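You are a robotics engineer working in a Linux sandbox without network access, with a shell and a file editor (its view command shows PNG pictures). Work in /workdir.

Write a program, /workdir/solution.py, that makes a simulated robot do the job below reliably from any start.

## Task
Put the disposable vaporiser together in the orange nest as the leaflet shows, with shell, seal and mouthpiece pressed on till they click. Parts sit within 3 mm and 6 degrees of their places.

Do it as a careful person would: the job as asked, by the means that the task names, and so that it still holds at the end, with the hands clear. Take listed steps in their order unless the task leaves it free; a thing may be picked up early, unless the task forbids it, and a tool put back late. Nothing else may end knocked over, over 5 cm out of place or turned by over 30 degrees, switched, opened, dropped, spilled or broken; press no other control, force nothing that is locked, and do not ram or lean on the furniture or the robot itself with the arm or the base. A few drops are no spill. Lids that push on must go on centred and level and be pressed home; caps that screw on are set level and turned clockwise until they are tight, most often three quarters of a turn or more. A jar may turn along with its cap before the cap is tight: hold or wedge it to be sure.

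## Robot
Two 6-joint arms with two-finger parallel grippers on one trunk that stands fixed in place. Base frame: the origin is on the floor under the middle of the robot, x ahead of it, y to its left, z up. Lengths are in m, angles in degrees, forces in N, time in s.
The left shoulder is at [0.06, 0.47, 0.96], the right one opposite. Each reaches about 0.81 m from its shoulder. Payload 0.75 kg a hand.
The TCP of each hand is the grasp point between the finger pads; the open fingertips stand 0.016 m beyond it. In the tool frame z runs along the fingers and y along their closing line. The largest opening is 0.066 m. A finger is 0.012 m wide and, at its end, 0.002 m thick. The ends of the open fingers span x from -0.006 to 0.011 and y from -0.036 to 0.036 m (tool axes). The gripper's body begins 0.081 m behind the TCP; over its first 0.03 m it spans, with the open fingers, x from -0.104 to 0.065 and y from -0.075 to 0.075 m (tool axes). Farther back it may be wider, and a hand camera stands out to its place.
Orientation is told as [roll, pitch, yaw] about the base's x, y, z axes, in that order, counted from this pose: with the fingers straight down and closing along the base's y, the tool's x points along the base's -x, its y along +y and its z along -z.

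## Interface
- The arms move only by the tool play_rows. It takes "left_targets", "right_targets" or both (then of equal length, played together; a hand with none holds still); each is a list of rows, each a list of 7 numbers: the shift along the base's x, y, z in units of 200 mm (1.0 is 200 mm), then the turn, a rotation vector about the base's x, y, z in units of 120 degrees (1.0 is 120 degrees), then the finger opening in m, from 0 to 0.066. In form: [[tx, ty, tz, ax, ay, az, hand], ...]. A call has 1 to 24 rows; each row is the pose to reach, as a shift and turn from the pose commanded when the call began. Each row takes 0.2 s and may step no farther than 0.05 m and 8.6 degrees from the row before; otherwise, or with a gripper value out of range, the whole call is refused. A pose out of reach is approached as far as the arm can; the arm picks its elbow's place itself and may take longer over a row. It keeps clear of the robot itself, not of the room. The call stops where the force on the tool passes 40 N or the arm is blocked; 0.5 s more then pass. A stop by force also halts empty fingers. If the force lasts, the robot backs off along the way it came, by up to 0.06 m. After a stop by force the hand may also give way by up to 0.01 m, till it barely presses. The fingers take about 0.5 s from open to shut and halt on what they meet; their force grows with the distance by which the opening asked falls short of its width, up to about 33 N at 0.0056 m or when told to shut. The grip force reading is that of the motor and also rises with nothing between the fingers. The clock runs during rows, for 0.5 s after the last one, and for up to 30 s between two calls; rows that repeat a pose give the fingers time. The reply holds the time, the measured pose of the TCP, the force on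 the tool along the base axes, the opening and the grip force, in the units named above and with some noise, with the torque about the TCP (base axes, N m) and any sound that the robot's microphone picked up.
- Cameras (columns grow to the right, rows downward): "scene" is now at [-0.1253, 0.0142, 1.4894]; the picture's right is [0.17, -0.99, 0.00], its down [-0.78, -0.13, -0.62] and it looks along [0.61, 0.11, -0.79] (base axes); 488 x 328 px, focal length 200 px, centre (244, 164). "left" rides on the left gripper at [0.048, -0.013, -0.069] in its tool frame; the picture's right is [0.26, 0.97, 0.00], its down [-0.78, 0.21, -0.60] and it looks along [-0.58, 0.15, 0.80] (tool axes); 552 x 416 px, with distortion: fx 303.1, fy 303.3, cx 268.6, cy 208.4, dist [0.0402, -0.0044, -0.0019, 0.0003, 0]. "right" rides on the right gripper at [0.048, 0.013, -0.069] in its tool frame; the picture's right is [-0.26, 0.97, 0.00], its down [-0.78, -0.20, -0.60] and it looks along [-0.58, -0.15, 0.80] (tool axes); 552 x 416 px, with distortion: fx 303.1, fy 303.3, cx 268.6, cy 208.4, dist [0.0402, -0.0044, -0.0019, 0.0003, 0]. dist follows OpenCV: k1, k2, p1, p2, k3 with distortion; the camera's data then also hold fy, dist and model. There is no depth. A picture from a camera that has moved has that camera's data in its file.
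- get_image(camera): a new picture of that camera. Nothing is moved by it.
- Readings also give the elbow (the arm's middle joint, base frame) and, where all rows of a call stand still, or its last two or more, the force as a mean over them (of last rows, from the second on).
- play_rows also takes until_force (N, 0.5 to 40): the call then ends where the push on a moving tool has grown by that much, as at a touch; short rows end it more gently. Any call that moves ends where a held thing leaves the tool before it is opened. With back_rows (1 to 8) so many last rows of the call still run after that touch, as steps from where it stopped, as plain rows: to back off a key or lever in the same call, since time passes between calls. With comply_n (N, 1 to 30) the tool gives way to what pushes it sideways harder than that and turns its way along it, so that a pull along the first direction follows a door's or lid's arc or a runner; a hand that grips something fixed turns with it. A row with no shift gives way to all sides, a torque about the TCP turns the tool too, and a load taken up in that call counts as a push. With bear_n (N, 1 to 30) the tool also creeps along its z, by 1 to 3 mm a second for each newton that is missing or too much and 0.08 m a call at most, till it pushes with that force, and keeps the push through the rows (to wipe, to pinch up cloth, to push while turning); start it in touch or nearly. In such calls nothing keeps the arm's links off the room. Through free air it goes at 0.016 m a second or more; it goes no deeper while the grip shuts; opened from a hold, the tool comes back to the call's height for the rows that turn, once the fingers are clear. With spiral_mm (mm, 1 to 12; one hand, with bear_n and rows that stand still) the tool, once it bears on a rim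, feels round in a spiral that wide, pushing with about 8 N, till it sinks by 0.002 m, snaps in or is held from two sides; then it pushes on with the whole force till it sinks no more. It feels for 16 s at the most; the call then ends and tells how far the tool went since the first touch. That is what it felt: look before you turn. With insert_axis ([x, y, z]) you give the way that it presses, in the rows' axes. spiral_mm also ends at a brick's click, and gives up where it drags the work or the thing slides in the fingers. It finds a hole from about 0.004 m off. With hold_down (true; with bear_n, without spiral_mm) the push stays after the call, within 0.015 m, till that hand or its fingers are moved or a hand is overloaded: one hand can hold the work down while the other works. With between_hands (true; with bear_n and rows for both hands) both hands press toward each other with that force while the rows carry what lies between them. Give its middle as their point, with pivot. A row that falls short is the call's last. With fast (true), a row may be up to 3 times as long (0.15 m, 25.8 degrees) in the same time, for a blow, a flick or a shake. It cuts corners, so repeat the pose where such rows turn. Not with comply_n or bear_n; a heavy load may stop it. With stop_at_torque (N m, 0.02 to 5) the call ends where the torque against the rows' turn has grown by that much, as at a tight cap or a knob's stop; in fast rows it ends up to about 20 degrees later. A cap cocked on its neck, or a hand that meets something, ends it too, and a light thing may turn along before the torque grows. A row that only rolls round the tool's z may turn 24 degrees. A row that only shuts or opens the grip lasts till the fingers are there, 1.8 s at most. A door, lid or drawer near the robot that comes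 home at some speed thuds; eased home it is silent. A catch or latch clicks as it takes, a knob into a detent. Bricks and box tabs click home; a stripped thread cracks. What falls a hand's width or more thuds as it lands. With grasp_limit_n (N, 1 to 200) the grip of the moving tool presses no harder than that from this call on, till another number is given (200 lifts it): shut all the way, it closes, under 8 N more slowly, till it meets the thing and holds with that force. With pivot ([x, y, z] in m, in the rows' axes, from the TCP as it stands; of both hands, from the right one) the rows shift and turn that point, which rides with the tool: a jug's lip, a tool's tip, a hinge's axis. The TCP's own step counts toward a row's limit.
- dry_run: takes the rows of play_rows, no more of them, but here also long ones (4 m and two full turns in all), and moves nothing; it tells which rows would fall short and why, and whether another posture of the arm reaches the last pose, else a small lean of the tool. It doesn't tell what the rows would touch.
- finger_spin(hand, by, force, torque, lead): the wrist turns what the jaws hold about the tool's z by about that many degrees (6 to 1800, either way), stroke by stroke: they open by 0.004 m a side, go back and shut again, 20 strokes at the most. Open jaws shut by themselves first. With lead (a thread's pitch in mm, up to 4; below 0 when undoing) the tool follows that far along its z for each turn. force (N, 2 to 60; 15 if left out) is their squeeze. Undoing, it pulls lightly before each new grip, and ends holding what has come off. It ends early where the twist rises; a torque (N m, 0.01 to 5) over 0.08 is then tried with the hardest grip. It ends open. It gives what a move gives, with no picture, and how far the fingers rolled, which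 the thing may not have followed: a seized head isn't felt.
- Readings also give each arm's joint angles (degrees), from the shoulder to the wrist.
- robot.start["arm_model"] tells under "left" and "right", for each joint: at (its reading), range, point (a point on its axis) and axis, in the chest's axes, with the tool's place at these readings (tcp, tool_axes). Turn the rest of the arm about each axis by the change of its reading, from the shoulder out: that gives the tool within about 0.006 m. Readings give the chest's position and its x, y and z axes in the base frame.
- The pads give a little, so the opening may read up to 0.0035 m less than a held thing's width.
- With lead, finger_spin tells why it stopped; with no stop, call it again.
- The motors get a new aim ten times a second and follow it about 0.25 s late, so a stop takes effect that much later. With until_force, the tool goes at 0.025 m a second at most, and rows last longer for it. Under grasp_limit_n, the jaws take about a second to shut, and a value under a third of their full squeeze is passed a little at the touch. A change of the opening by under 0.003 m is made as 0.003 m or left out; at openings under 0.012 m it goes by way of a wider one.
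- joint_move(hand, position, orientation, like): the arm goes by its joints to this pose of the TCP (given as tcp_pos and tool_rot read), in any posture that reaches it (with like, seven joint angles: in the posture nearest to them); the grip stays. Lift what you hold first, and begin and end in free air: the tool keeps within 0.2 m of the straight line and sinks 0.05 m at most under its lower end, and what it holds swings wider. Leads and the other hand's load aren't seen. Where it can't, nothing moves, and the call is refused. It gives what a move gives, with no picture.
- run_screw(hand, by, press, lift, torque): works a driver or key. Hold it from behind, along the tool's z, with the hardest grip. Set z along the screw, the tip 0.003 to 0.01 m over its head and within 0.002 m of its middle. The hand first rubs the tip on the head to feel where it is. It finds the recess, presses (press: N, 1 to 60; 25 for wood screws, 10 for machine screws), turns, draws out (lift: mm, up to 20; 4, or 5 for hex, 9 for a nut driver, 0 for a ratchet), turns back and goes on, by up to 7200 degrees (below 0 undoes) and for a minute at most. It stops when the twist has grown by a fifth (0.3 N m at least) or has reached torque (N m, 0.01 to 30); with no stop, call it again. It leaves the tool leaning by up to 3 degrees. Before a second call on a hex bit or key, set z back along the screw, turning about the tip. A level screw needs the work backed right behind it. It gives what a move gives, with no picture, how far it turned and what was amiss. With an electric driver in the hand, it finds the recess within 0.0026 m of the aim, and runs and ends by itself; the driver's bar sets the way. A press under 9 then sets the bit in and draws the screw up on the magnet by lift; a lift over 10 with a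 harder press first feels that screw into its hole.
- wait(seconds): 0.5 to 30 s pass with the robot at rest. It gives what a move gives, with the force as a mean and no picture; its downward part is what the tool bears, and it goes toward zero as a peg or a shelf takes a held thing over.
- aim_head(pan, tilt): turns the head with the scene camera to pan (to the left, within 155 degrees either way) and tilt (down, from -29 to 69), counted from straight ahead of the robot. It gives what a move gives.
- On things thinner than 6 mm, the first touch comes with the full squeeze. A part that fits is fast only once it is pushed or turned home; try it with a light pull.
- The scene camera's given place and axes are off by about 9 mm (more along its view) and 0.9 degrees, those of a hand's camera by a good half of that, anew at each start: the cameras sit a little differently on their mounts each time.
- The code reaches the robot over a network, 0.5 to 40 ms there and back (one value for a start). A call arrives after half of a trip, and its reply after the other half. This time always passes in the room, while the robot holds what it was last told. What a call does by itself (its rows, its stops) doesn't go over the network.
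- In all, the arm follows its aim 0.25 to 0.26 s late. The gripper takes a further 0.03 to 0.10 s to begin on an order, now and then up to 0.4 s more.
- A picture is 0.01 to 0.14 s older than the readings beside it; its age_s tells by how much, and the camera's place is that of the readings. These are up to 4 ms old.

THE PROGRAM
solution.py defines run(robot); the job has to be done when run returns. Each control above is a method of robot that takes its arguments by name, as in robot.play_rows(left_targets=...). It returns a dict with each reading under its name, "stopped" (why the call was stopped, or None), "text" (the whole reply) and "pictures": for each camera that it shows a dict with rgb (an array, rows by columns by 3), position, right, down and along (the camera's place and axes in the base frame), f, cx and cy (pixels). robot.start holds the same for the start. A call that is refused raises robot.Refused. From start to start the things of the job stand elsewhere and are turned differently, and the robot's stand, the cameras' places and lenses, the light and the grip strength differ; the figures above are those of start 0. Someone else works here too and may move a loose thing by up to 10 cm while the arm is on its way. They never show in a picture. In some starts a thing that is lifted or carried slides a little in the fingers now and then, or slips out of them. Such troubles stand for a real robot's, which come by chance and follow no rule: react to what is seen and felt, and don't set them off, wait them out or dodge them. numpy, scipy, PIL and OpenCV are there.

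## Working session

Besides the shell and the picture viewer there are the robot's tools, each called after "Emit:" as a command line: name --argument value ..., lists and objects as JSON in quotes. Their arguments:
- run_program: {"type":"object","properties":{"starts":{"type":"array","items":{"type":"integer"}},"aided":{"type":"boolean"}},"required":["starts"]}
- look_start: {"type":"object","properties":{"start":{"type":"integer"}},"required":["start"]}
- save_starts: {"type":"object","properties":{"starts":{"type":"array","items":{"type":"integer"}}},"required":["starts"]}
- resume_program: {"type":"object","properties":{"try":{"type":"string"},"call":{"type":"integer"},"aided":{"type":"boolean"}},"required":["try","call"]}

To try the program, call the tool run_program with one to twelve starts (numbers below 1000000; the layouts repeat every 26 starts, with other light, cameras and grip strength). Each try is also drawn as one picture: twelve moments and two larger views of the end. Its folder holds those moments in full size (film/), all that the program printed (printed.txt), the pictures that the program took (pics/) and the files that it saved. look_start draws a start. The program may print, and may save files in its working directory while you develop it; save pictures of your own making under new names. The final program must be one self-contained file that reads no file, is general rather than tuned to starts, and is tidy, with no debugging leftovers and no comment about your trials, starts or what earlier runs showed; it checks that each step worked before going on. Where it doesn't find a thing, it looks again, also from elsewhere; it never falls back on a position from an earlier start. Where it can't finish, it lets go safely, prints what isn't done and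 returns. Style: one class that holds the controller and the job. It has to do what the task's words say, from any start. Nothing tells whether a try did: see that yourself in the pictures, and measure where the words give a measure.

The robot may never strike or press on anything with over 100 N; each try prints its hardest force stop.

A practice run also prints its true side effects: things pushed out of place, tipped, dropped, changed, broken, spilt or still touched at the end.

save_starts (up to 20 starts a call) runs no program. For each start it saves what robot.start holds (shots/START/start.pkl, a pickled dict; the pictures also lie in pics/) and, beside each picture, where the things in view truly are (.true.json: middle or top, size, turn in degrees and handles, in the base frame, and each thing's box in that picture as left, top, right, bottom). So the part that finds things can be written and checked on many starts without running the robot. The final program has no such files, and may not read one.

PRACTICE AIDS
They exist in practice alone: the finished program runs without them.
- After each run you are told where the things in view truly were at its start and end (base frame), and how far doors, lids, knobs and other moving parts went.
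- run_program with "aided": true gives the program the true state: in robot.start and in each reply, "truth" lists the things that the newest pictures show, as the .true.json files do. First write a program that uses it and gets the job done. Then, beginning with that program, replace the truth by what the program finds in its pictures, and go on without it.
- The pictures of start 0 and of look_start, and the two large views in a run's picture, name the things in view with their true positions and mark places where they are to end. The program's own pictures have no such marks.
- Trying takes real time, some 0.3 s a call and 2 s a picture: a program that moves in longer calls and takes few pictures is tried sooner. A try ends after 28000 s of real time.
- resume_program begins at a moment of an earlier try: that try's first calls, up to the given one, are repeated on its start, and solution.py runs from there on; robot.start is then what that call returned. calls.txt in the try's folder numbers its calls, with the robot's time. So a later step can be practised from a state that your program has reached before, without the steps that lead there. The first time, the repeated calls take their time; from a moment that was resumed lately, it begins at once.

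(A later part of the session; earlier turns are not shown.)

```bash
cd /workdir; cat src/d_station.py src/e_job.py
```

```text
# ---------------------------------------------------------------- the station and the parts

def box(x, y, z):
    """A box from its extents in millimetres, as (pose, half sizes)."""
    extent = np.array([x, y, z]) * MM
    return shift(*extent.mean(1)), np.diff(extent)[:, 0] / 2


FURNITURE = [box((86, 280), (0, 138), (0, 50)), box((76, 286), (-10, 147), (50, 88)),     # reject bin
             box((66, 260), (-388, -60), (0, 66)), box((80, 260), (-370, -80), (66, 94)),   # control panel
             box((255, 420), (-400, 150), (0, 450)),                                        # display, leaflet
             box((55, 240), (-620, -422), (0, 94)),                                         # tester
             box((200, 400), (185, 585), (0, 235))]                                         # drawers
ROBOT_DECK = box((-300, 192), (-700, 700), (790, 845))      # in the robot's frame
BENCH_FRONT, BENCH_BACK = -200 * MM, 70 * MM               # the clear strip of the bench
FIXTURE = [box((-25, 25), (-52, 52), (0, 8)), box((-25, 5), (92, 168), (0, 6)), box((-24, 4), (108, 152), (0, 24))]
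FIXTURE += [box(x, side * np.array(y)[::side], (0, 24)) for side in (-1, 1)
            for x, y in [((-20, 20), (20.4, 30)), ((-20, -12.9), (10, 20.4)), ((12.9, 20), (10, 20.4))]]
ACROSS = spin(Z, -90 * DEG)
CORE_IN_HOLDER = shift(-10 * MM, 130 * MM, 46 * MM) @ ACROSS


def part(colour, size, foot, rims, tilts, grips, press_gap=None):
    """A part that sits foot over the bench when home, having passed rims at these heights above that.

    It can rest at the tilts. A grip is (closing axis, width there, x and z of the spot, how far
    the fingertips reach past the spot); the hand may come to it from any side. A part that
    clicks home is pressed from above, by fingertips that stand press_gap apart on a diagonal.
    """
    grasps, widths, presses = [], [], []
    for (axis, width, x, z, past), lean, flip in product(grips, range(0, 360, 10), (0, np.pi)):
        grasps.append(shift(x * MM, 0, (z - size[Z] / 2) * MM) @ spin(Z, (axis == X) * np.pi / 2)
                      @ spin(Y, lean * DEG) @ TOOL_DOWN @ spin(Z, flip) @ shift(-2 * MM, 0, (past - 17) * MM))
        widths.append(width * MM)
    for diagonal, lean, flip in product((-40, 40), range(-30, 31, 5), (0, np.pi)):
        turn = spin(Z, diagonal * DEG) @ spin(Y, lean * DEG) @ TOOL_DOWN @ spin(Z, flip)
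        tip = 3.5 - np.clip(20 * turn[Z, X], -3, 3)
        presses.append(shift(z=size[Z] / 2 * MM) @ turn @ shift(-tip * MM, 0, -17.5 * MM))
    return Record(colour=colour, half=np.array(size) * MM / 2, rims=np.array(rims) * MM, tilts=tilts,
                  seat=shift(z=(foot + size[Z] / 2) * MM) @ ACROSS, grasps=np.array(grasps), widths=np.array(widths),
                  clicks=press_gap is not None, presses=np.array(presses), press_gap=(press_gap or 0) * MM)


PARTS = {
    'end cap': part(DARK, (40, 24.5, 16), 6, [18], (0, 97, 180),
                    [*((Y, 19.5, x, 12, 1.5) for x in (-3, 0, 3)), (X, 35.3, 0, 12, 1.5), (X, 40, 0, 3, 2)]),
    'core': part(YELLOW, (32, 18.4, 80), 12, [10], (87, 0), [(Y, 18.4, 0, 59, 10), (X, 31.7, 0, 56, 4)]),
    'shell': part(TEAL, (40, 24.8, 78), 12.5, [71, 10], (90, 0, 180),
                  [(X, 40, 0, 60, 5), (X, 40, 0, 39, 7), (X, 40, 0, 20, 6), (Y, 24.8, 0, 66, 10)], 29),
    'seal': part(WHITE, (35, 20, 21), 83.5, [8], (0, 90, 155, 180),
                 [(Y, 20, 0, 14, 3), (X, 35, 0, 14, 3), (X, 35, 0, 8, 3)], 0),
    'mouthpiece': part(DARK, (40, 25, 36), 90.5, [11], (113, 0),
                       [(X, 40, 0, 9, 5), (X, 23, 0, 30, 2), (Y, 25, 0, 11, 6)], 0),
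}


def resting(name, tilt, x=0., y=0., yaw=0.):
    """A part's pose on the bench."""
    lean = spin(X, tilt * DEG)
    return shift(x, y, -carry(lean, MESHES[name].corners)[:, Z].min()) @ spin(Z, yaw) @ lean


def may_lean(name, pose):
    """Whether a loose part is so near to the fixture or the furniture that it may be propped up on them."""
    below = carry(pose, box_points(PARTS[name].half)) * [1, 1, 0]
    return min(distance(below, *block).min() for block in FIXTURE + FURNITURE) < 4 * MM


def come_to_rest(name, pose):
    """The pose at rest that is nearest to the one seen."""
    if may_lean(name, pose):
        return pose
    options = [resting(name, side * tilt, *pose[:2, 3], np.arctan2(pose[Y, X], pose[X, X]))
               for tilt in PARTS[name].tilts for side in (1, -1)]
    return min(options, key=lambda option: norm(between(pose, option)[3:]))


def play_at_rest(name, pose, mm, degrees):
    """Deviations for a part that lies loose."""
    height, tilt = (2.5, 6) if may_lean(name, pose) else (.3, .4)
    return spread(np.array([mm, mm, height]), np.array([tilt, tilt, degrees]))


def hand_model():
    """Points on the shut hand in the tool frame, the side to which each opens, and the room that it needs."""
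    rows = []
    for z in (18, 14, 10, 6, 1, -5, -12, -20, -30, -42, -55, -68):
        x0, x1, y0, y1 = finger_section(max(z, -36))
        rows += [(x, side * y, z, side, max(0, -z - 5) / 12) for side in (-1, 1)
                 for x in np.linspace(min(x0, -3), x1 + 5 * (z < -36), 3) for y in (y0, y1 + 12 * (z < -60))]
    rail = product((-24, 0, 24), np.linspace(-75, 75, 11), (-81, -105))
    housing = product((-104, -78, -52), (-26, 0, 26), (-88, -112, -135))
    camera = product((38, 65), (-28, 0, 28), (-64, -92))
    rows += [(*point, 0, 5) for point in (*rail, *housing, *camera)]
    rows = np.array(rows + [(0, 0, z, 0, 45) for z in (-130, -165, -200)])
    return Record(points=rows[:, :3] * MM, opens=np.outer(rows[:, 3], [0, .5, 0]), room=rows[:, 4] * MM)


HAND = hand_model()


def box_points(half):
    return np.array(list(product(*[(-h, 0, h) for h in half])))


def distance(points, pose, half):
    """How far points are outside of a box."""
    beyond = np.abs(carry(inv(pose), points)) - half
    return norm(np.maximum(beyond, 0), axis=-1) + np.minimum(beyond.max(-1), 0)


def clearance(points, room, boxes, enough=30 * MM):
    """The least free distance of each set of points from the bench and the boxes, counted up to enough."""
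    flat, room = points.reshape(-1, 3), np.broadcast_to(room, points.shape[:-1]).ravel()
    underside = flat[:, Z] - room
    free = np.minimum(underside, enough)
    for pose, half in boxes:
        extent = np.abs(pose[:3, :3]) @ half + enough
        k = np.flatnonzero(underside < pose[Z, 3] + extent[Z])
        for axis in (Y, X):
            k = k[np.abs(flat[k, axis] - pose[axis, 3]) < extent[axis] + room[k]]
        free[k] = np.minimum(free[k], distance(flat[k], pose, half) - room[k])
    return free.reshape(points.shape[:-1]).min(-1)

# ---------------------------------------------------------------- the job

WIDE_OPEN = .066
TAKE_GAP, LEAVE_GAP = 13 * MM, 7 * MM       # how much wider than a part the fingers open
HOVER = 45 * MM
STOP_COST = 2.5
PARKED = np.array([12, -22, 118, 0, 84, 12]) * DEG
SLIPPED = spread(np.array([3, .7, 3]), np.array([3, 8, 3]))
ARM_ERRORS = {'zero': np.full(6, 2 * DEG), 'sag': np.array([0, .1, .2, .8, .8, .8]) * DEG + 1e-6,
              'base': spread(5, .5), 'drift': spread(.6, .2), 'mount': spread(6.5, np.array([.4, .4, .5]))}


Stuck = type('Stuck', (Exception,), {})     # the job cannot go on
Hitch = type('Hitch', (Stuck,), {})         # a step went wrong and can be tried again


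class VaporiserJob:
    def __init__(self, robot):
        self.robot, self.reading = robot, robot.start
        self.arms = {hand: Record(command=None, aim=None, trend=np.zeros(6), trim=np.zeros(6), grip=WIDE_OPEN,
                                  tint=np.ones(3), looked_from=np.zeros(6), halted=False) for hand in SIDE}
        keys = [*product(SIDE, ARM_ERRORS), 'station', *PARTS]
        self.slot = {key: slice(6 * k, 6 * k + 6) for k, key in enumerate(keys)}
        self.state, self.covariance = np.zeros(6 * len(keys)), np.zeros((6 * len(keys),) * 2)
        for hand, kind in product(SIDE, ARM_ERRORS):
            self.restart((hand, kind), ARM_ERRORS[kind])
        self.anchor = {'station': shift(.47, .03, .76)}
        self.holder, self.working, self.home, self.clicked = {}, None, [], False
        self.tried, self.fallen = {name: [] for name in PARTS}, set()

    def call(self, control, **arguments):
        """Use one of the robot's controls, keeping its readings and listening for a part that clicks."""
        self.reading = {**self.reading, **getattr(self.robot, control)(**arguments)}
        for sound in re.findall(r'snap|click|pop', ' '.join(re.findall(r'heard:.*', self.reading['text']))):
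            self.clicked = sound != 'pop'
        return self.reading

    # ---- what is believed

    def restart(self, key, deviations):
        slot = self.slot[key]
        self.state[slot] = self.covariance[slot] = self.covariance[:, slot] = 0
        self.covariance[slot, slot] = np.diag(deviations ** 2)

    def believe(self, name, pose, deviations, holder=None):
        """Take a part to be at this pose, in the station's frame or in that of its holder."""
        self.anchor[name], self.holder[name] = pose, holder
        self.restart(name, deviations)

    def doubt(self, key, deviations):
        self.covariance[self.slot[key], self.slot[key]] += np.diag(deviations ** 2)

    def local(self, name, state=None):
        return nudge(self.anchor[name], (self.state if state is None else state)[..., self.slot[name]])

    def read_joints(self, hand):
        pose = shift(*self.reading[f'{hand}_tcp_pos'])
        pose[:3, :3] = Rotation.from_euler('xyz', self.reading[f'{hand}_tool_rot'], degrees=True).as_matrix()
        return joints_for(hand, inv(SHOULDER[hand]) @ pose @ TOOL_DOWN)

    def tool(self, hand, q=None, state=None):
        """Where the tool truly is when the joints read q."""
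        q, state = self.read_joints(hand) if q is None else q, self.state if state is None else state
        zero, sag, base, drift = (state[..., self.slot[hand, kind]] for kind in ('zero', 'sag', 'base', 'drift'))
        reached = links(hand, q + zero + sag * gravity_torques(hand, q))[-1]
        return nudge(inv(self.local('station', state)) @ nudge(SHOULDER[hand], base) @ reached, drift)

    def joints(self, hand, pose):
        """What the joints have to read for the tool to be truly at this pose."""
        q = joints_for(hand, inv(SHOULDER[hand]) @ self.local('station') @ pose)
        for _ in range(3):
            q = joints_for(hand, links(hand, q)[-1] @ inv(self.tool(hand, q)) @ pose)
        return q

    def mount(self, hand, state=None):
        return nudge(MOUNT[hand], (self.state if state is None else state)[..., self.slot[hand, 'mount']])

    def camera(self, hand, state=None):
        return self.tool(hand, state=state) @ self.mount(hand, state)

    def where(self, name, state=None):
        holder = self.holder[name]
        return self.tool(holder, state=state) @ self.local(name, state) if holder else self.local(name, state)

    def in_view(self, hand, name, state=None):
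        if name == 'fingers':
            return inv(self.mount(hand, state))
        return inv(self.camera(hand, state)) @ (np.eye(4) if name == 'fixture' else self.where(name, state))

    def sensitivity(self, hand, name, state):
        """How a body's pose in the camera's frame changes with each number of the state."""
        poses = self.in_view(hand, name, np.vstack([state, state + 1e-6 * np.eye(len(state))]))
        return between(poses[0], poses[1:]).T / 1e-6

    # ---- seeing

    def snap(self, hand):
        arm, q, slot = self.arms[hand], self.read_joints(hand), self.slot[hand, 'drift']
        kept = .98 * np.exp(-norm(q - arm.looked_from))
        arm.looked_from = q
        self.state[slot] *= kept
        self.covariance[slot] *= kept
        self.covariance[:, slot] *= kept
        self.doubt((hand, 'drift'), ARM_ERRORS['drift'] * (1 - kept ** 2) ** .5)
        return develop(self.call('get_image', camera=hand)['pictures'][hand], arm.tint)

    def scene(self, hand):
        meshes = {**MESHES, 'fingers': finger_mesh(self.reading[f'{hand}_finger_gap'])}
        return {name: (meshes[name], self.in_view(hand, name)) for name in ('fingers', 'fixture', *self.holder)}

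    def match(self, hand, picture, name):
        rate = self.sensitivity(hand, name, self.state)
        covariance = rate @ self.covariance @ rate.T + np.diag(spread(.15, .1) ** 2)
        return fit(picture, self.scene(hand), name, covariance, self.camera(hand))

    def learn(self, hand, name, found):
        """Iterated Kalman update from one fit."""
        state, noise = self.state, found.noise + np.diag(spread(.1, .1 if name == 'fixture' else .3) ** 2)
        for _ in range(3):
            rate = self.sensitivity(hand, name, state)
            gain = self.covariance @ rate.T @ inv(rate @ self.covariance @ rate.T + noise)
            miss = between(self.in_view(hand, name, state), found.pose) + found.beyond
            state = self.state + gain @ (miss + rate @ (state - self.state))
        keep = np.eye(len(state)) - gain @ rate
        self.state, self.covariance = state, keep @ self.covariance @ keep.T + gain @ noise @ gain.T

    def measure(self, hand, picture, name, slack=None):
        """Learn from a body's fit. With slack, a clearly better fit some way off means that it has moved."""
        found = self.match(hand, picture, name)
        if slack is not None:
            firm = self.covariance.copy()
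            self.doubt(name, slack)
            moved = self.match(hand, picture, name)
            if moved.merit > max(1.15 * found.merit + .02, .27) and moved.quality > .55:
                found = moved
            else:
                self.covariance = firm
        good = found.quality > (.55 if name in ('fixture', 'fingers') else .4) and found.surprise < 7
        if good:
            self.learn(hand, name, found)
        return good

    def orient(self, hand):
        """Take a picture and learn from the landmarks in it where the camera is."""
        picture = self.snap(hand)
        for name in ['fixture'] + [name for name in ('core', 'shell') if name in self.home][-1:]:
            self.measure(hand, picture, name)
        return picture

    def look(self, hand, name):
        """Take a picture and tell whether a part was seen where expected, or near it."""
        self.doubt(name, spread(.15, .2))
        slack = SLIPPED if self.holder[name] else play_at_rest(name, self.where(name), 7, 12)
        return self.measure(hand, self.orient(hand), name, slack)

    # ---- moving

    def play(self, hand, commands):
        """Run through joint commands."""
        arm, path = self.arms[hand], []
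        for last, q in zip([arm.command, *commands], commands):
            step = between(*links(hand, np.array([last, q]))[-1])
            count = int(max(norm(step[:3]) / .04, norm(step[3:]) / (7.5 * DEG))) + 1
            path += list(np.linspace(last, q, count + 1)[1:])
        for first in range(0, len(path), 24):
            chunk = np.array(path[first:first + 24])
            steps = between(links(hand, arm.command)[-1], links(hand, chunk)[-1]) / spread(200, 120)
            rows = np.c_[steps, np.full(len(chunk), arm.grip)].tolist()
            stopped = self.call('play_rows', **{f'{hand}_targets': rows})['stopped']
            arm.command = chunk[-1]
            if stopped:
                arm.command, arm.aim, arm.halted = self.read_joints(hand), self.read_joints(hand), True
                raise Hitch(f'the {hand} arm was stopped')

    def follow(self, hand, path):
        """Make the joints pass through these readings, leading each by its friction."""
        arm, commands = self.arms[hand], []
        for q in path:
            trend = np.clip(arm.trend + (q - arm.aim) / (.03 * DEG), -1, 1)
            middle, half = joint_play(hand, q)
            if np.abs(trend - arm.trend).max() > .5:
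                commands.append(arm.aim - middle + trend * half)
            commands.append(q - middle + trend * half)
            arm.aim, arm.trend = q, trend
        self.play(hand, commands + commands[-1:] * 2)

    def take_command(self, hand):
        """Make the commanded pose known, by a joint move to where the arm already is."""
        arm, q = self.arms[hand], self.read_joints(hand)
        q = q - joint_play(hand, q)[0]
        pose = SHOULDER[hand] @ links(hand, q)[-1]
        angles = Rotation.from_matrix((pose @ TOOL_DOWN)[:3, :3]).as_euler('xyz', degrees=True)
        self.call('joint_move', hand=hand, position=pose[:3, 3].tolist(), orientation=angles.tolist(),
                  like=np.insert(q / DEG, 2, 0).tolist())
        arm.command, arm.aim, arm.trend, arm.halted = q, self.read_joints(hand), np.zeros(6), False

    def glide(self, hand, pose, stride=8 * MM):
        """Go straight to a pose."""
        start = self.tool(hand, self.arms[hand].aim)
        step = between(start, nudge(pose, self.arms[hand].trim))
        count = int(max(norm(step[:3]) / stride, norm(step[3:]) / (4 * DEG))) + 1
        path = self.joints(hand, nudge(start, np.linspace(0, 1, count + 1)[1:, None] * step))
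        self.follow(hand, path)

    def steer(self, hand, pose, gain):
        """Trim the aim by what the tool is off a pose."""
        arm, limit = self.arms[hand], spread(3, 1.5)
        arm.trim = np.clip(arm.trim + gain * between(self.tool(hand), pose), -limit, limit)

    def settle(self, hand, pose, tolerance):
        """Go to a pose and trim the aim till the tool is there; height counts less."""
        for _ in range(5):
            self.glide(hand, pose)
            miss = between(self.tool(hand), pose)
            if norm(miss[:3] * [1, 1, .5]) < tolerance and norm(miss[3:]) < DEG:
                break
            self.steer(hand, pose, .6)

    def set_grip(self, hand, gap):
        arm = self.arms[hand]
        arm.grip = float(np.clip(gap, 0, WIDE_OPEN))
        self.play(hand, [arm.command] * 3)

    def obstacles(self, *skipped):
        deck = (inv(self.local('station')) @ ROBOT_DECK[0], ROBOT_DECK[1])
        return FURNITURE + FIXTURE + [deck] + [(self.where(name), PARTS[name].half) for name in self.holder
                                               if name not in skipped and not self.holder[name]]

    def held(self, hand):
        return next((name for name, holder in self.holder.items() if holder == hand), None)

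    def room_for(self, hand, poses):
        """The clearance of the hand, as it is now and with what it holds, at these tool poses."""
        points, room = HAND.points + HAND.opens * self.reading[f'{hand}_finger_gap'], HAND.room
        name = self.held(hand)
        if name:
            load = carry(self.local(name), box_points(PARTS[name].half))
            points, room = np.vstack([points, load]), np.r_[room, np.full(len(load), 2 * MM)]
        return clearance(carry(poses, points), room, self.obstacles())

    def travel(self, hand, goal):
        """Go to the joint readings goal, raising the arm on the way as far as it takes to stay clear."""
        if self.working not in (None, hand):
            self.park(self.working)
        self.working, start, routes = hand, self.arms[hand].aim, []
        self.arms[hand].trim = np.zeros(6)
        ends = self.tool(hand, np.array([start, goal]))
        for lift in np.array([0, 20, 40, 60, 85, 110, 140, 180, 240]) * MM:
            raised = self.joints(hand, shift(z=np.maximum(ends[:, Z, 3].min() + lift - ends[:, Z, 3], 0)) @ ends)
            corners = [start, *raised.clip(*JOINT_RANGE), goal] if lift else [start, goal]
            path = np.vstack([np.linspace(a, b, int(norm((b - a) * [3, 3, 2.5, 1, 1.3, 1]) / (9 * DEG)) + 2)[1:]
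                              for a, b in zip(corners, corners[1:])])
            room = self.room_for(hand, self.tool(hand, np.vstack([start, path])))
            away = np.minimum(np.arange(len(room)), np.arange(len(room))[::-1])
            wanted = np.minimum(min(room[0], room[-1]) - MM + 4 * MM * away, 30 * MM)
            routes.append((min((room - wanted).min(), 0), -lift, path))
            if routes[-1][0] == 0:
                break
        self.follow(hand, max(routes, key=lambda route: route[:2])[2])

    def park(self, hand):
        self.travel(hand, PARKED)
        self.working = None

    def view(self, hand, target, distance, toward=(0, 0, -1), yaw=None):
        """Aim the hand's camera at a point from as near to the given direction as the arm allows."""
        lean, heading, roll = np.reshape(np.meshgrid([0, 12, 24, 36, 48], range(0, 360, 30), range(0, 360, 30)),
                                         (3, -1)) * DEG
        turns = spin(Z, heading) @ spin(Y, lean) @ spin(Z, roll - heading) @ TOOL_DOWN
        for distance in distance * np.array([1, 1.2, 1.45]):
            focus = self.mount(hand) @ shift(0, -.24 * distance, .97 * distance)
            poses = shift(*target) @ turns @ shift(*-focus[:3, 3])
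            sight = (target - (poses @ self.mount(hand))[:, :3, 3]) / distance
            q = self.joints(hand, poses)
            cost = np.arccos(sight @ toward / norm(toward) * .999) + .08 * norm(q - self.arms[hand].aim, axis=1)
            if yaw is not None:
                cost += 1 - np.cos(roll - yaw)
            cost[(joint_margin(q) < 4 * DEG) | (self.room_for(hand, poses) < 25 * MM)] = np.inf
            if cost.min() < np.inf:
                self.travel(hand, q[cost.argmin()])
                if self.arms[hand].grip < WIDE_OPEN and not self.held(hand):
                    self.set_grip(hand, WIDE_OPEN)
                return True
        return False
```

```bash
cd /workdir; cat src/f_find.py src/g_plan.py
```

```text
    # ---- finding things

    def spots(self, hand, picture, mask):
        """Places on the bench that the thick patches of a mask cover, the thickest first."""
        camera, spots = self.camera(hand), []
        thickness = cv2.distanceTransform(np.pad(np.uint8(mask), 1), cv2.DIST_L2, 3)[1:-1:2, 1:-1:2]
        rows, columns = np.nonzero(thickness > 3)
        sight = rays(picture, 2. * np.c_[columns, rows]) @ camera[:3, :3].T
        depth = (12 * MM - camera[Z, 3]) / np.minimum(sight[:, Z], -.1)
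        points, thickness = camera[:3, 3] + depth[:, None] * sight, thickness[rows, columns] * depth / picture.f
        thickness *= (points[:, X] > BENCH_FRONT) & (clearance(points[:, None], 0, FURNITURE) > 0) & (depth < .38)
        while len(spots) < 12 and thickness.max(initial=0) > 4 * MM:
            spots.append(points[thickness.argmax()])
            thickness[norm(points - spots[-1], axis=1) < 22 * MM] = 0
        return spots

    def find_station(self, hand):
        """Find the orange nest, which fixes the station's frame."""
        guess = self.anchor['station']
        for x, y, distance in [(0, 0, .32), (-.05, .12, .34), (0, -.1, .34), (-.05, 0, .26), (0, .2, .3)]:
            if not self.view(hand, np.array([x, y, 0]), distance):
                continue
            picture = self.snap(hand)
            orange = cv2.morphologyEx(np.uint8(picture.match[ORANGE] > .5), cv2.MORPH_CLOSE, np.ones((29, 29)))
            for spot, yaw in product(self.spots(hand, picture, orange)[:4], (0, -12, 12)):
                self.anchor['station'] = guess @ shift(*spot[:2]) @ spin(Z, yaw * DEG)
                self.restart('station', spread(np.array([8, 8, 1]), np.array([.2, .2, 3])))
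                if self.measure(hand, picture, 'fixture'):
                    return
            self.anchor['station'] = guess
        raise Stuck('the nest was not found')

    def calibrate(self, hand):
        """Learn an arm's errors by looking at the fixture from several sides."""
        side, seen = SIDE[hand], 0
        for distance, x, y, yaw in [(.26, 0, .3, 0), (.2, 0, 0, 90), (.2, .7, .2, 0), (.19, .3, .8, -70),
                                    (.17, .5, .5, 60), (.17, 0, .2, 150), (.2, .2, 1.2, 90), (.22, 1.2, 0, -30)]:
            if self.view(hand, np.array([0, .03, .01]), distance, (x, y * side, -1), yaw * side * DEG):
                picture = self.snap(hand)
                seen += self.measure(hand, picture, 'fixture') & self.measure(hand, picture, 'fingers')
        if seen < 3:
            raise Stuck(f'the {hand} camera could not make out the nest')

    def tilts(self, name):
        """How a loose part may lie: as it was laid out, or anyhow once it has fallen."""
        return PARTS[name].tilts[:None if name in self.fallen else 1]

    def identify(self, hand, picture, spot, names):
        """Which of the named parts may lie near a spot, and how: a list of (score, name, pose)."""
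        camera, guesses, fits = self.camera(hand), [], []
        scene = {name: body for name, body in self.scene(hand).items() if name not in names}
        radius = int(14 * MM * picture.f / norm(spot - camera[:3, 3]))
        for name in names:
            for tilt in self.tilts(name):
                for yaw in range(0, 360 if tilt % 180 else 180, 15):
                    pose = inv(camera) @ resting(name, tilt, *spot[:2], yaw * DEG)
                    moved, score = slide(picture, {**scene, name: (MESHES[name], pose)}, name, radius)
                    sight = rays(picture, project(picture, pose[None, :3, 3]) + moved)[0]
                    pose[:3, 3] = sight * (camera[Z, :3] @ pose[:3, 3]) / (camera[Z, :3] @ sight)
                    guesses.append((score, name, tilt, yaw, pose))
        axes = np.kron(np.eye(2), camera[:3, :3])
        for _ in range(2 + len(guesses) // 12):
            score, name, tilt, yaw, pose = max(guesses, key=lambda guess: guess[0], default=[0] * 5)
            guesses = [g for g in guesses if g[1:3] != (name, tilt) or np.cos((g[3] - yaw) * DEG) < .8]
            if score < .45:
                break
            deviations = np.hypot(play_at_rest(name, camera @ pose, 1.5, 7), spread(np.array([0, 0, 2]), 2))
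            found = fit(picture, {**scene, name: (MESHES[name], pose)}, name,
                        axes.T @ np.diag(deviations ** 2) @ axes, camera)
            if found.quality > .55:
                _, score = slide(picture, {**scene, name: (MESHES[name], found.pose)}, name, 1)
                fits.append((found.merit + 2 * score - .02 * found.surprise, name, camera @ found.pose))
                self.note(found, score, *fits[-1])
        return fits

    def note(self, *a):
        pass

    def scan(self, hand, wanted):
        """Take a picture and look in it for the wanted parts; only one in full view counts."""
        picture = self.orient(hand)
        bare = cv2.dilate(paint(picture, self.scene(hand)), np.ones((5, 5))) == 0
        for colour in {PARTS[name].colour for name in wanted}:
            colours = (DARK, WHITE) if colour in (DARK, WHITE) else (colour,)
            alike = [name for name in PARTS if PARTS[name].colour in colours and name not in self.home]
            mask = cv2.morphologyEx(np.uint8(picture.match[colour] > .5), cv2.MORPH_CLOSE, np.ones((5, 5))) & bare
            fits = [entry for spot in self.spots(hand, picture, mask)
                    for entry in self.identify(hand, picture, spot, alike)]
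            while fits:
                score, name, pose = max(fits, key=lambda entry: entry[0])
                fits = [entry for entry in fits if norm((entry[2] - pose)[:3, 3]) > 22 * MM]
                pixels = project(picture, carry(inv(self.camera(hand)) @ pose, box_points(.8 * PARTS[name].half)))
                shown = cv2.remap(np.float32(bare), np.float32([pixels]), None, cv2.INTER_NEAREST).mean()
                self.note(name, pose, shown, score)
                if name in wanted and name not in self.holder and shown > .7 and score > 1.6:
                    pose = come_to_rest(name, pose)
                    self.believe(name, pose, play_at_rest(name, pose, 4, 5))
                    if not self.measure(hand, picture, name):
                        del self.holder[name]

    def nearer_hand(self, point):
        return 'left' if carry(self.local('station'), np.array([point]))[0, Y] > -.02 else 'right'

    def search(self, names, near=None):
        """Look over the bench till the parts are found, first closely at a point if one is given."""
        for name in names:
            self.holder.pop(name, None)
        spots = [np.array([x, y, 0]) for y in (.24, .08, -.08, -.24, -.38, .38) for x in (-.13, .03)]
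        if near is not None:
            spots = sorted([near * [1, 1, 0], *spots], key=lambda spot: norm(spot - near))
        views = list(product([(.26, (0, 0, -1)), (.2, (.4, .3, -1)), (.22, (.1, -.5, -1))], spots))
        if near is not None:
            views[1:1] = [((.17, toward), spots[0]) for toward in [(.5, .3, -1), (0, -.5, -1)]]
            views.insert(0, ((.17, (0, 0, -1)), spots[0]))
        for count, ((distance, toward), spot) in enumerate(views):
            wanted, hand = [name for name in names if name not in self.holder], self.nearer_hand(spot)
            if count == len(spots):
                self.fallen.update(wanted)
            if wanted and self.view(hand, spot, distance, toward):
                self.scan(hand, wanted)
        for name in names:
            if name not in self.holder:
                raise Stuck(f'the {name} was not found')

    def locate(self, name):
        """Make sure of where a part is that no hand holds."""
        spot = self.where(name)[:3, 3]
        if min(norm(spot[:2]), norm(spot[:2] - CORE_IN_HOLDER[:2, 3])) < 15 * MM:
            hand = self.working or self.nearer_hand(spot)
            for toward in [(.7, 0, -1), (.4, .8, -1), (.4, -.8, -1)]:
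                if self.view(hand, spot, .15, toward) and self.look(hand, name):
                    return
        self.search([name], spot)

    def prepare(self):
        for hand in SIDE:
            self.take_command(hand)
        for hand in SIDE:
            self.park(hand)
        for hand in SIDE:
            picture = self.snap(hand)
            self.measure(hand, picture, 'fingers')
            grey = picture.rgb[cv2.erode(paint(picture, {'fingers': self.scene(hand)['fingers']}), np.ones((15, 15))) > 0]
            tint = np.median((grey + 1) / (grey.mean(1, keepdims=True) + 1), 0)
            self.arms[hand].tint = np.clip(tint, .88, 1.12) ** .7
        self.find_station('left')
        self.believe('core', CORE_IN_HOLDER, spread(.5, .7))
        for hand in reversed(SIDE):
            self.calibrate(hand)
        self.search([name for name in PARTS if name != 'core'])

    # ---- planning

    def effort(self, name, hand, places, grasps, widths, spare=TAKE_GAP, rise=30 * MM):
        """How awkward it is to hold a part by each grasp at each place; infinite where it cannot be done."""
        poses = places[:, None] @ grasps
        cost = np.full(poses.shape[:2], np.inf)
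        place, grasp = np.nonzero((poses[..., Z, Z] < -.35) & (np.abs(poses[..., Z, Y]) < .33))
        poses = poses[place, grasp]
        if not len(poses):
            return cost
        stages = np.array([poses, poses @ shift(z=-HOVER), shift(z=rise) @ poses])
        q = self.joints(hand, stages)
        margin = joint_margin(q).min(0)
        k = (margin > 2 * DEG) & (np.ptp(q, axis=0).max(1) < 60 * DEG)
        room, boxes = np.inf, self.obstacles(name)
        for stage, extra in [(0, 0), (0, spare), (1, spare)]:
            points = HAND.points + HAND.opens * (widths[grasp[k], None, None] + extra)
            room = np.minimum(room, clearance(carry(stages[stage, k], points), HAND.room, boxes, 10 * MM))
        lean = np.arccos(-poses[k, Z, Z].clip(-1, 1))
        cost[place[k], grasp[k]] = np.where(room > .5 * MM, (
            1.5 * lean ** 2 + 2 * np.exp(-margin[k] / (7 * DEG)) + 2 * np.exp(-room / (2.5 * MM))
            + 30 * poses[k, Z, Y] ** 2 + .1 * q[0, k, 5] ** 2 + .1 * q[0, k, 3] ** 2), np.inf)
        return cost

    def seats(self, name):
        """The poses that a part may end in: either way round, but the core as it stood in its holder."""
        turns = [0] if name == 'core' and name not in self.fallen else [0, np.pi]
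        return PARTS[name].seat @ spin(Z, np.array(turns))

    def stops(self, name):
        """Free places on the bench where a part can be put down to be taken anew."""
        grid = np.array([[x, y, 0] for x in (-150, -115, -80) for y in range(-260, 261, 20)]) * MM
        room, spots = np.min([distance(grid + [0, 0, pose[Z, 3]], pose, half)
                              for pose, half in self.obstacles(name)], 0), []
        for k in np.argsort(-room):
            if room[k] > norm(PARTS[name].half) + 8 * MM and all(norm(grid[k] - spot) > 65 * MM for spot in spots):
                spots.append(grid[k])
        return np.array([resting(name, tilt, *spot[:2], yaw * DEG)
                         for tilt in self.tilts(name)[:2] for spot in spots for yaw in range(0, 360, 20)])

    def routes(self, name):
        """The cost of getting a part home from each grasp of each hand, and from each stop.

        A grasp is dearer if it fails once the part has tipped a little in it, or if it has been tried before.
        """
        part, stops, held = PARTS[name], self.stops(name), []
        for hand in SIDE:
            cost = [self.effort(name, hand, self.seats(name), part.grasps @ spin(Y, tip * DEG), part.widths,
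                                LEAVE_GAP, part.rims[0] + 15 * MM).min(0) for tip in (0, -4, 4)]
            held.append(2 * cost[0] + 1.5 * np.isinf(cost).sum(0))
        worn = np.zeros((len(SIDE), len(part.grasps)))
        for hand, grasp in self.tried[name]:
            worn[list(SIDE).index(hand)] += 2 * ((part.grasps * grasp)[:, :3, :3].sum((1, 2)) > 2.9)
        at_stop = np.array([self.effort(name, hand, stops, part.grasps, part.widths) for hand in SIDE])
        held = held + worn
        for _ in range(3):
            rest = STOP_COST + (at_stop + held[:, None]).min((0, 2))
            held = np.minimum(held, (at_stop + rest[:, None]).min(1) + worn)
        return Record(held=held, stops=stops, rest=rest)

    def choose_grasp(self, name, routes):
        """The hand, grasp and width for taking a part up; at need the hand is canted or twisted to get at it."""
        part, place, options = PARTS[name], self.where(name)[None], []
        for (side, hand), cant, twist in product(enumerate(SIDE), (0, -14, 14), (0, -18, 18)):
            grasps = (part.grasps @ shift(z=15 * MM) @ spin(X, cant * DEG) @ spin(Z, twist * DEG)
                      @ shift(z=-(18 if cant else 15) * MM))
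            cost = self.effort(name, hand, place, grasps, part.widths)[0] + routes.held[side]
            k = cost.argmin()
            options.append((cost[k] + 4 * bool(cant) + 3.5 * bool(twist), hand, grasps[k], part.widths[k]))
        cost, *choice = min(options, key=lambda option: option[0])
        if cost == np.inf:
            raise Stuck(f'no way was found to take the {name}')
        return choice

    def choose_place(self, name, routes, aside):
        """Where to bring a held part next, and whether that is its seat; at need it is let go a little high."""
        hand, seats, options = self.holder[name], self.seats(name), []
        grip = inv(self.local(name))[None], np.array([self.gap(hand)])
        for spare in np.array([0, 2, 4, 7, 11]) * MM:
            cost = self.effort(name, hand, shift(z=spare) @ routes.stops, *grip)[:, 0] + routes.rest.clip(max=60)
            options.append((cost.min() + spare / MM, shift(z=spare) @ routes.stops[cost.argmin()], False))
            if spare < 5 * MM and not aside:
                cost = self.effort(name, hand, shift(z=spare) @ seats, *grip, LEAVE_GAP, PARTS[name].rims[0] + 15 * MM)
                options.append((2 * cost.min() + spare / MM, seats[cost.argmin()], True))
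        cost, *choice = min(options, key=lambda option: option[0])
        if cost == np.inf:
            raise Stuck(f'no place was found for the {name}')
        return choice
```

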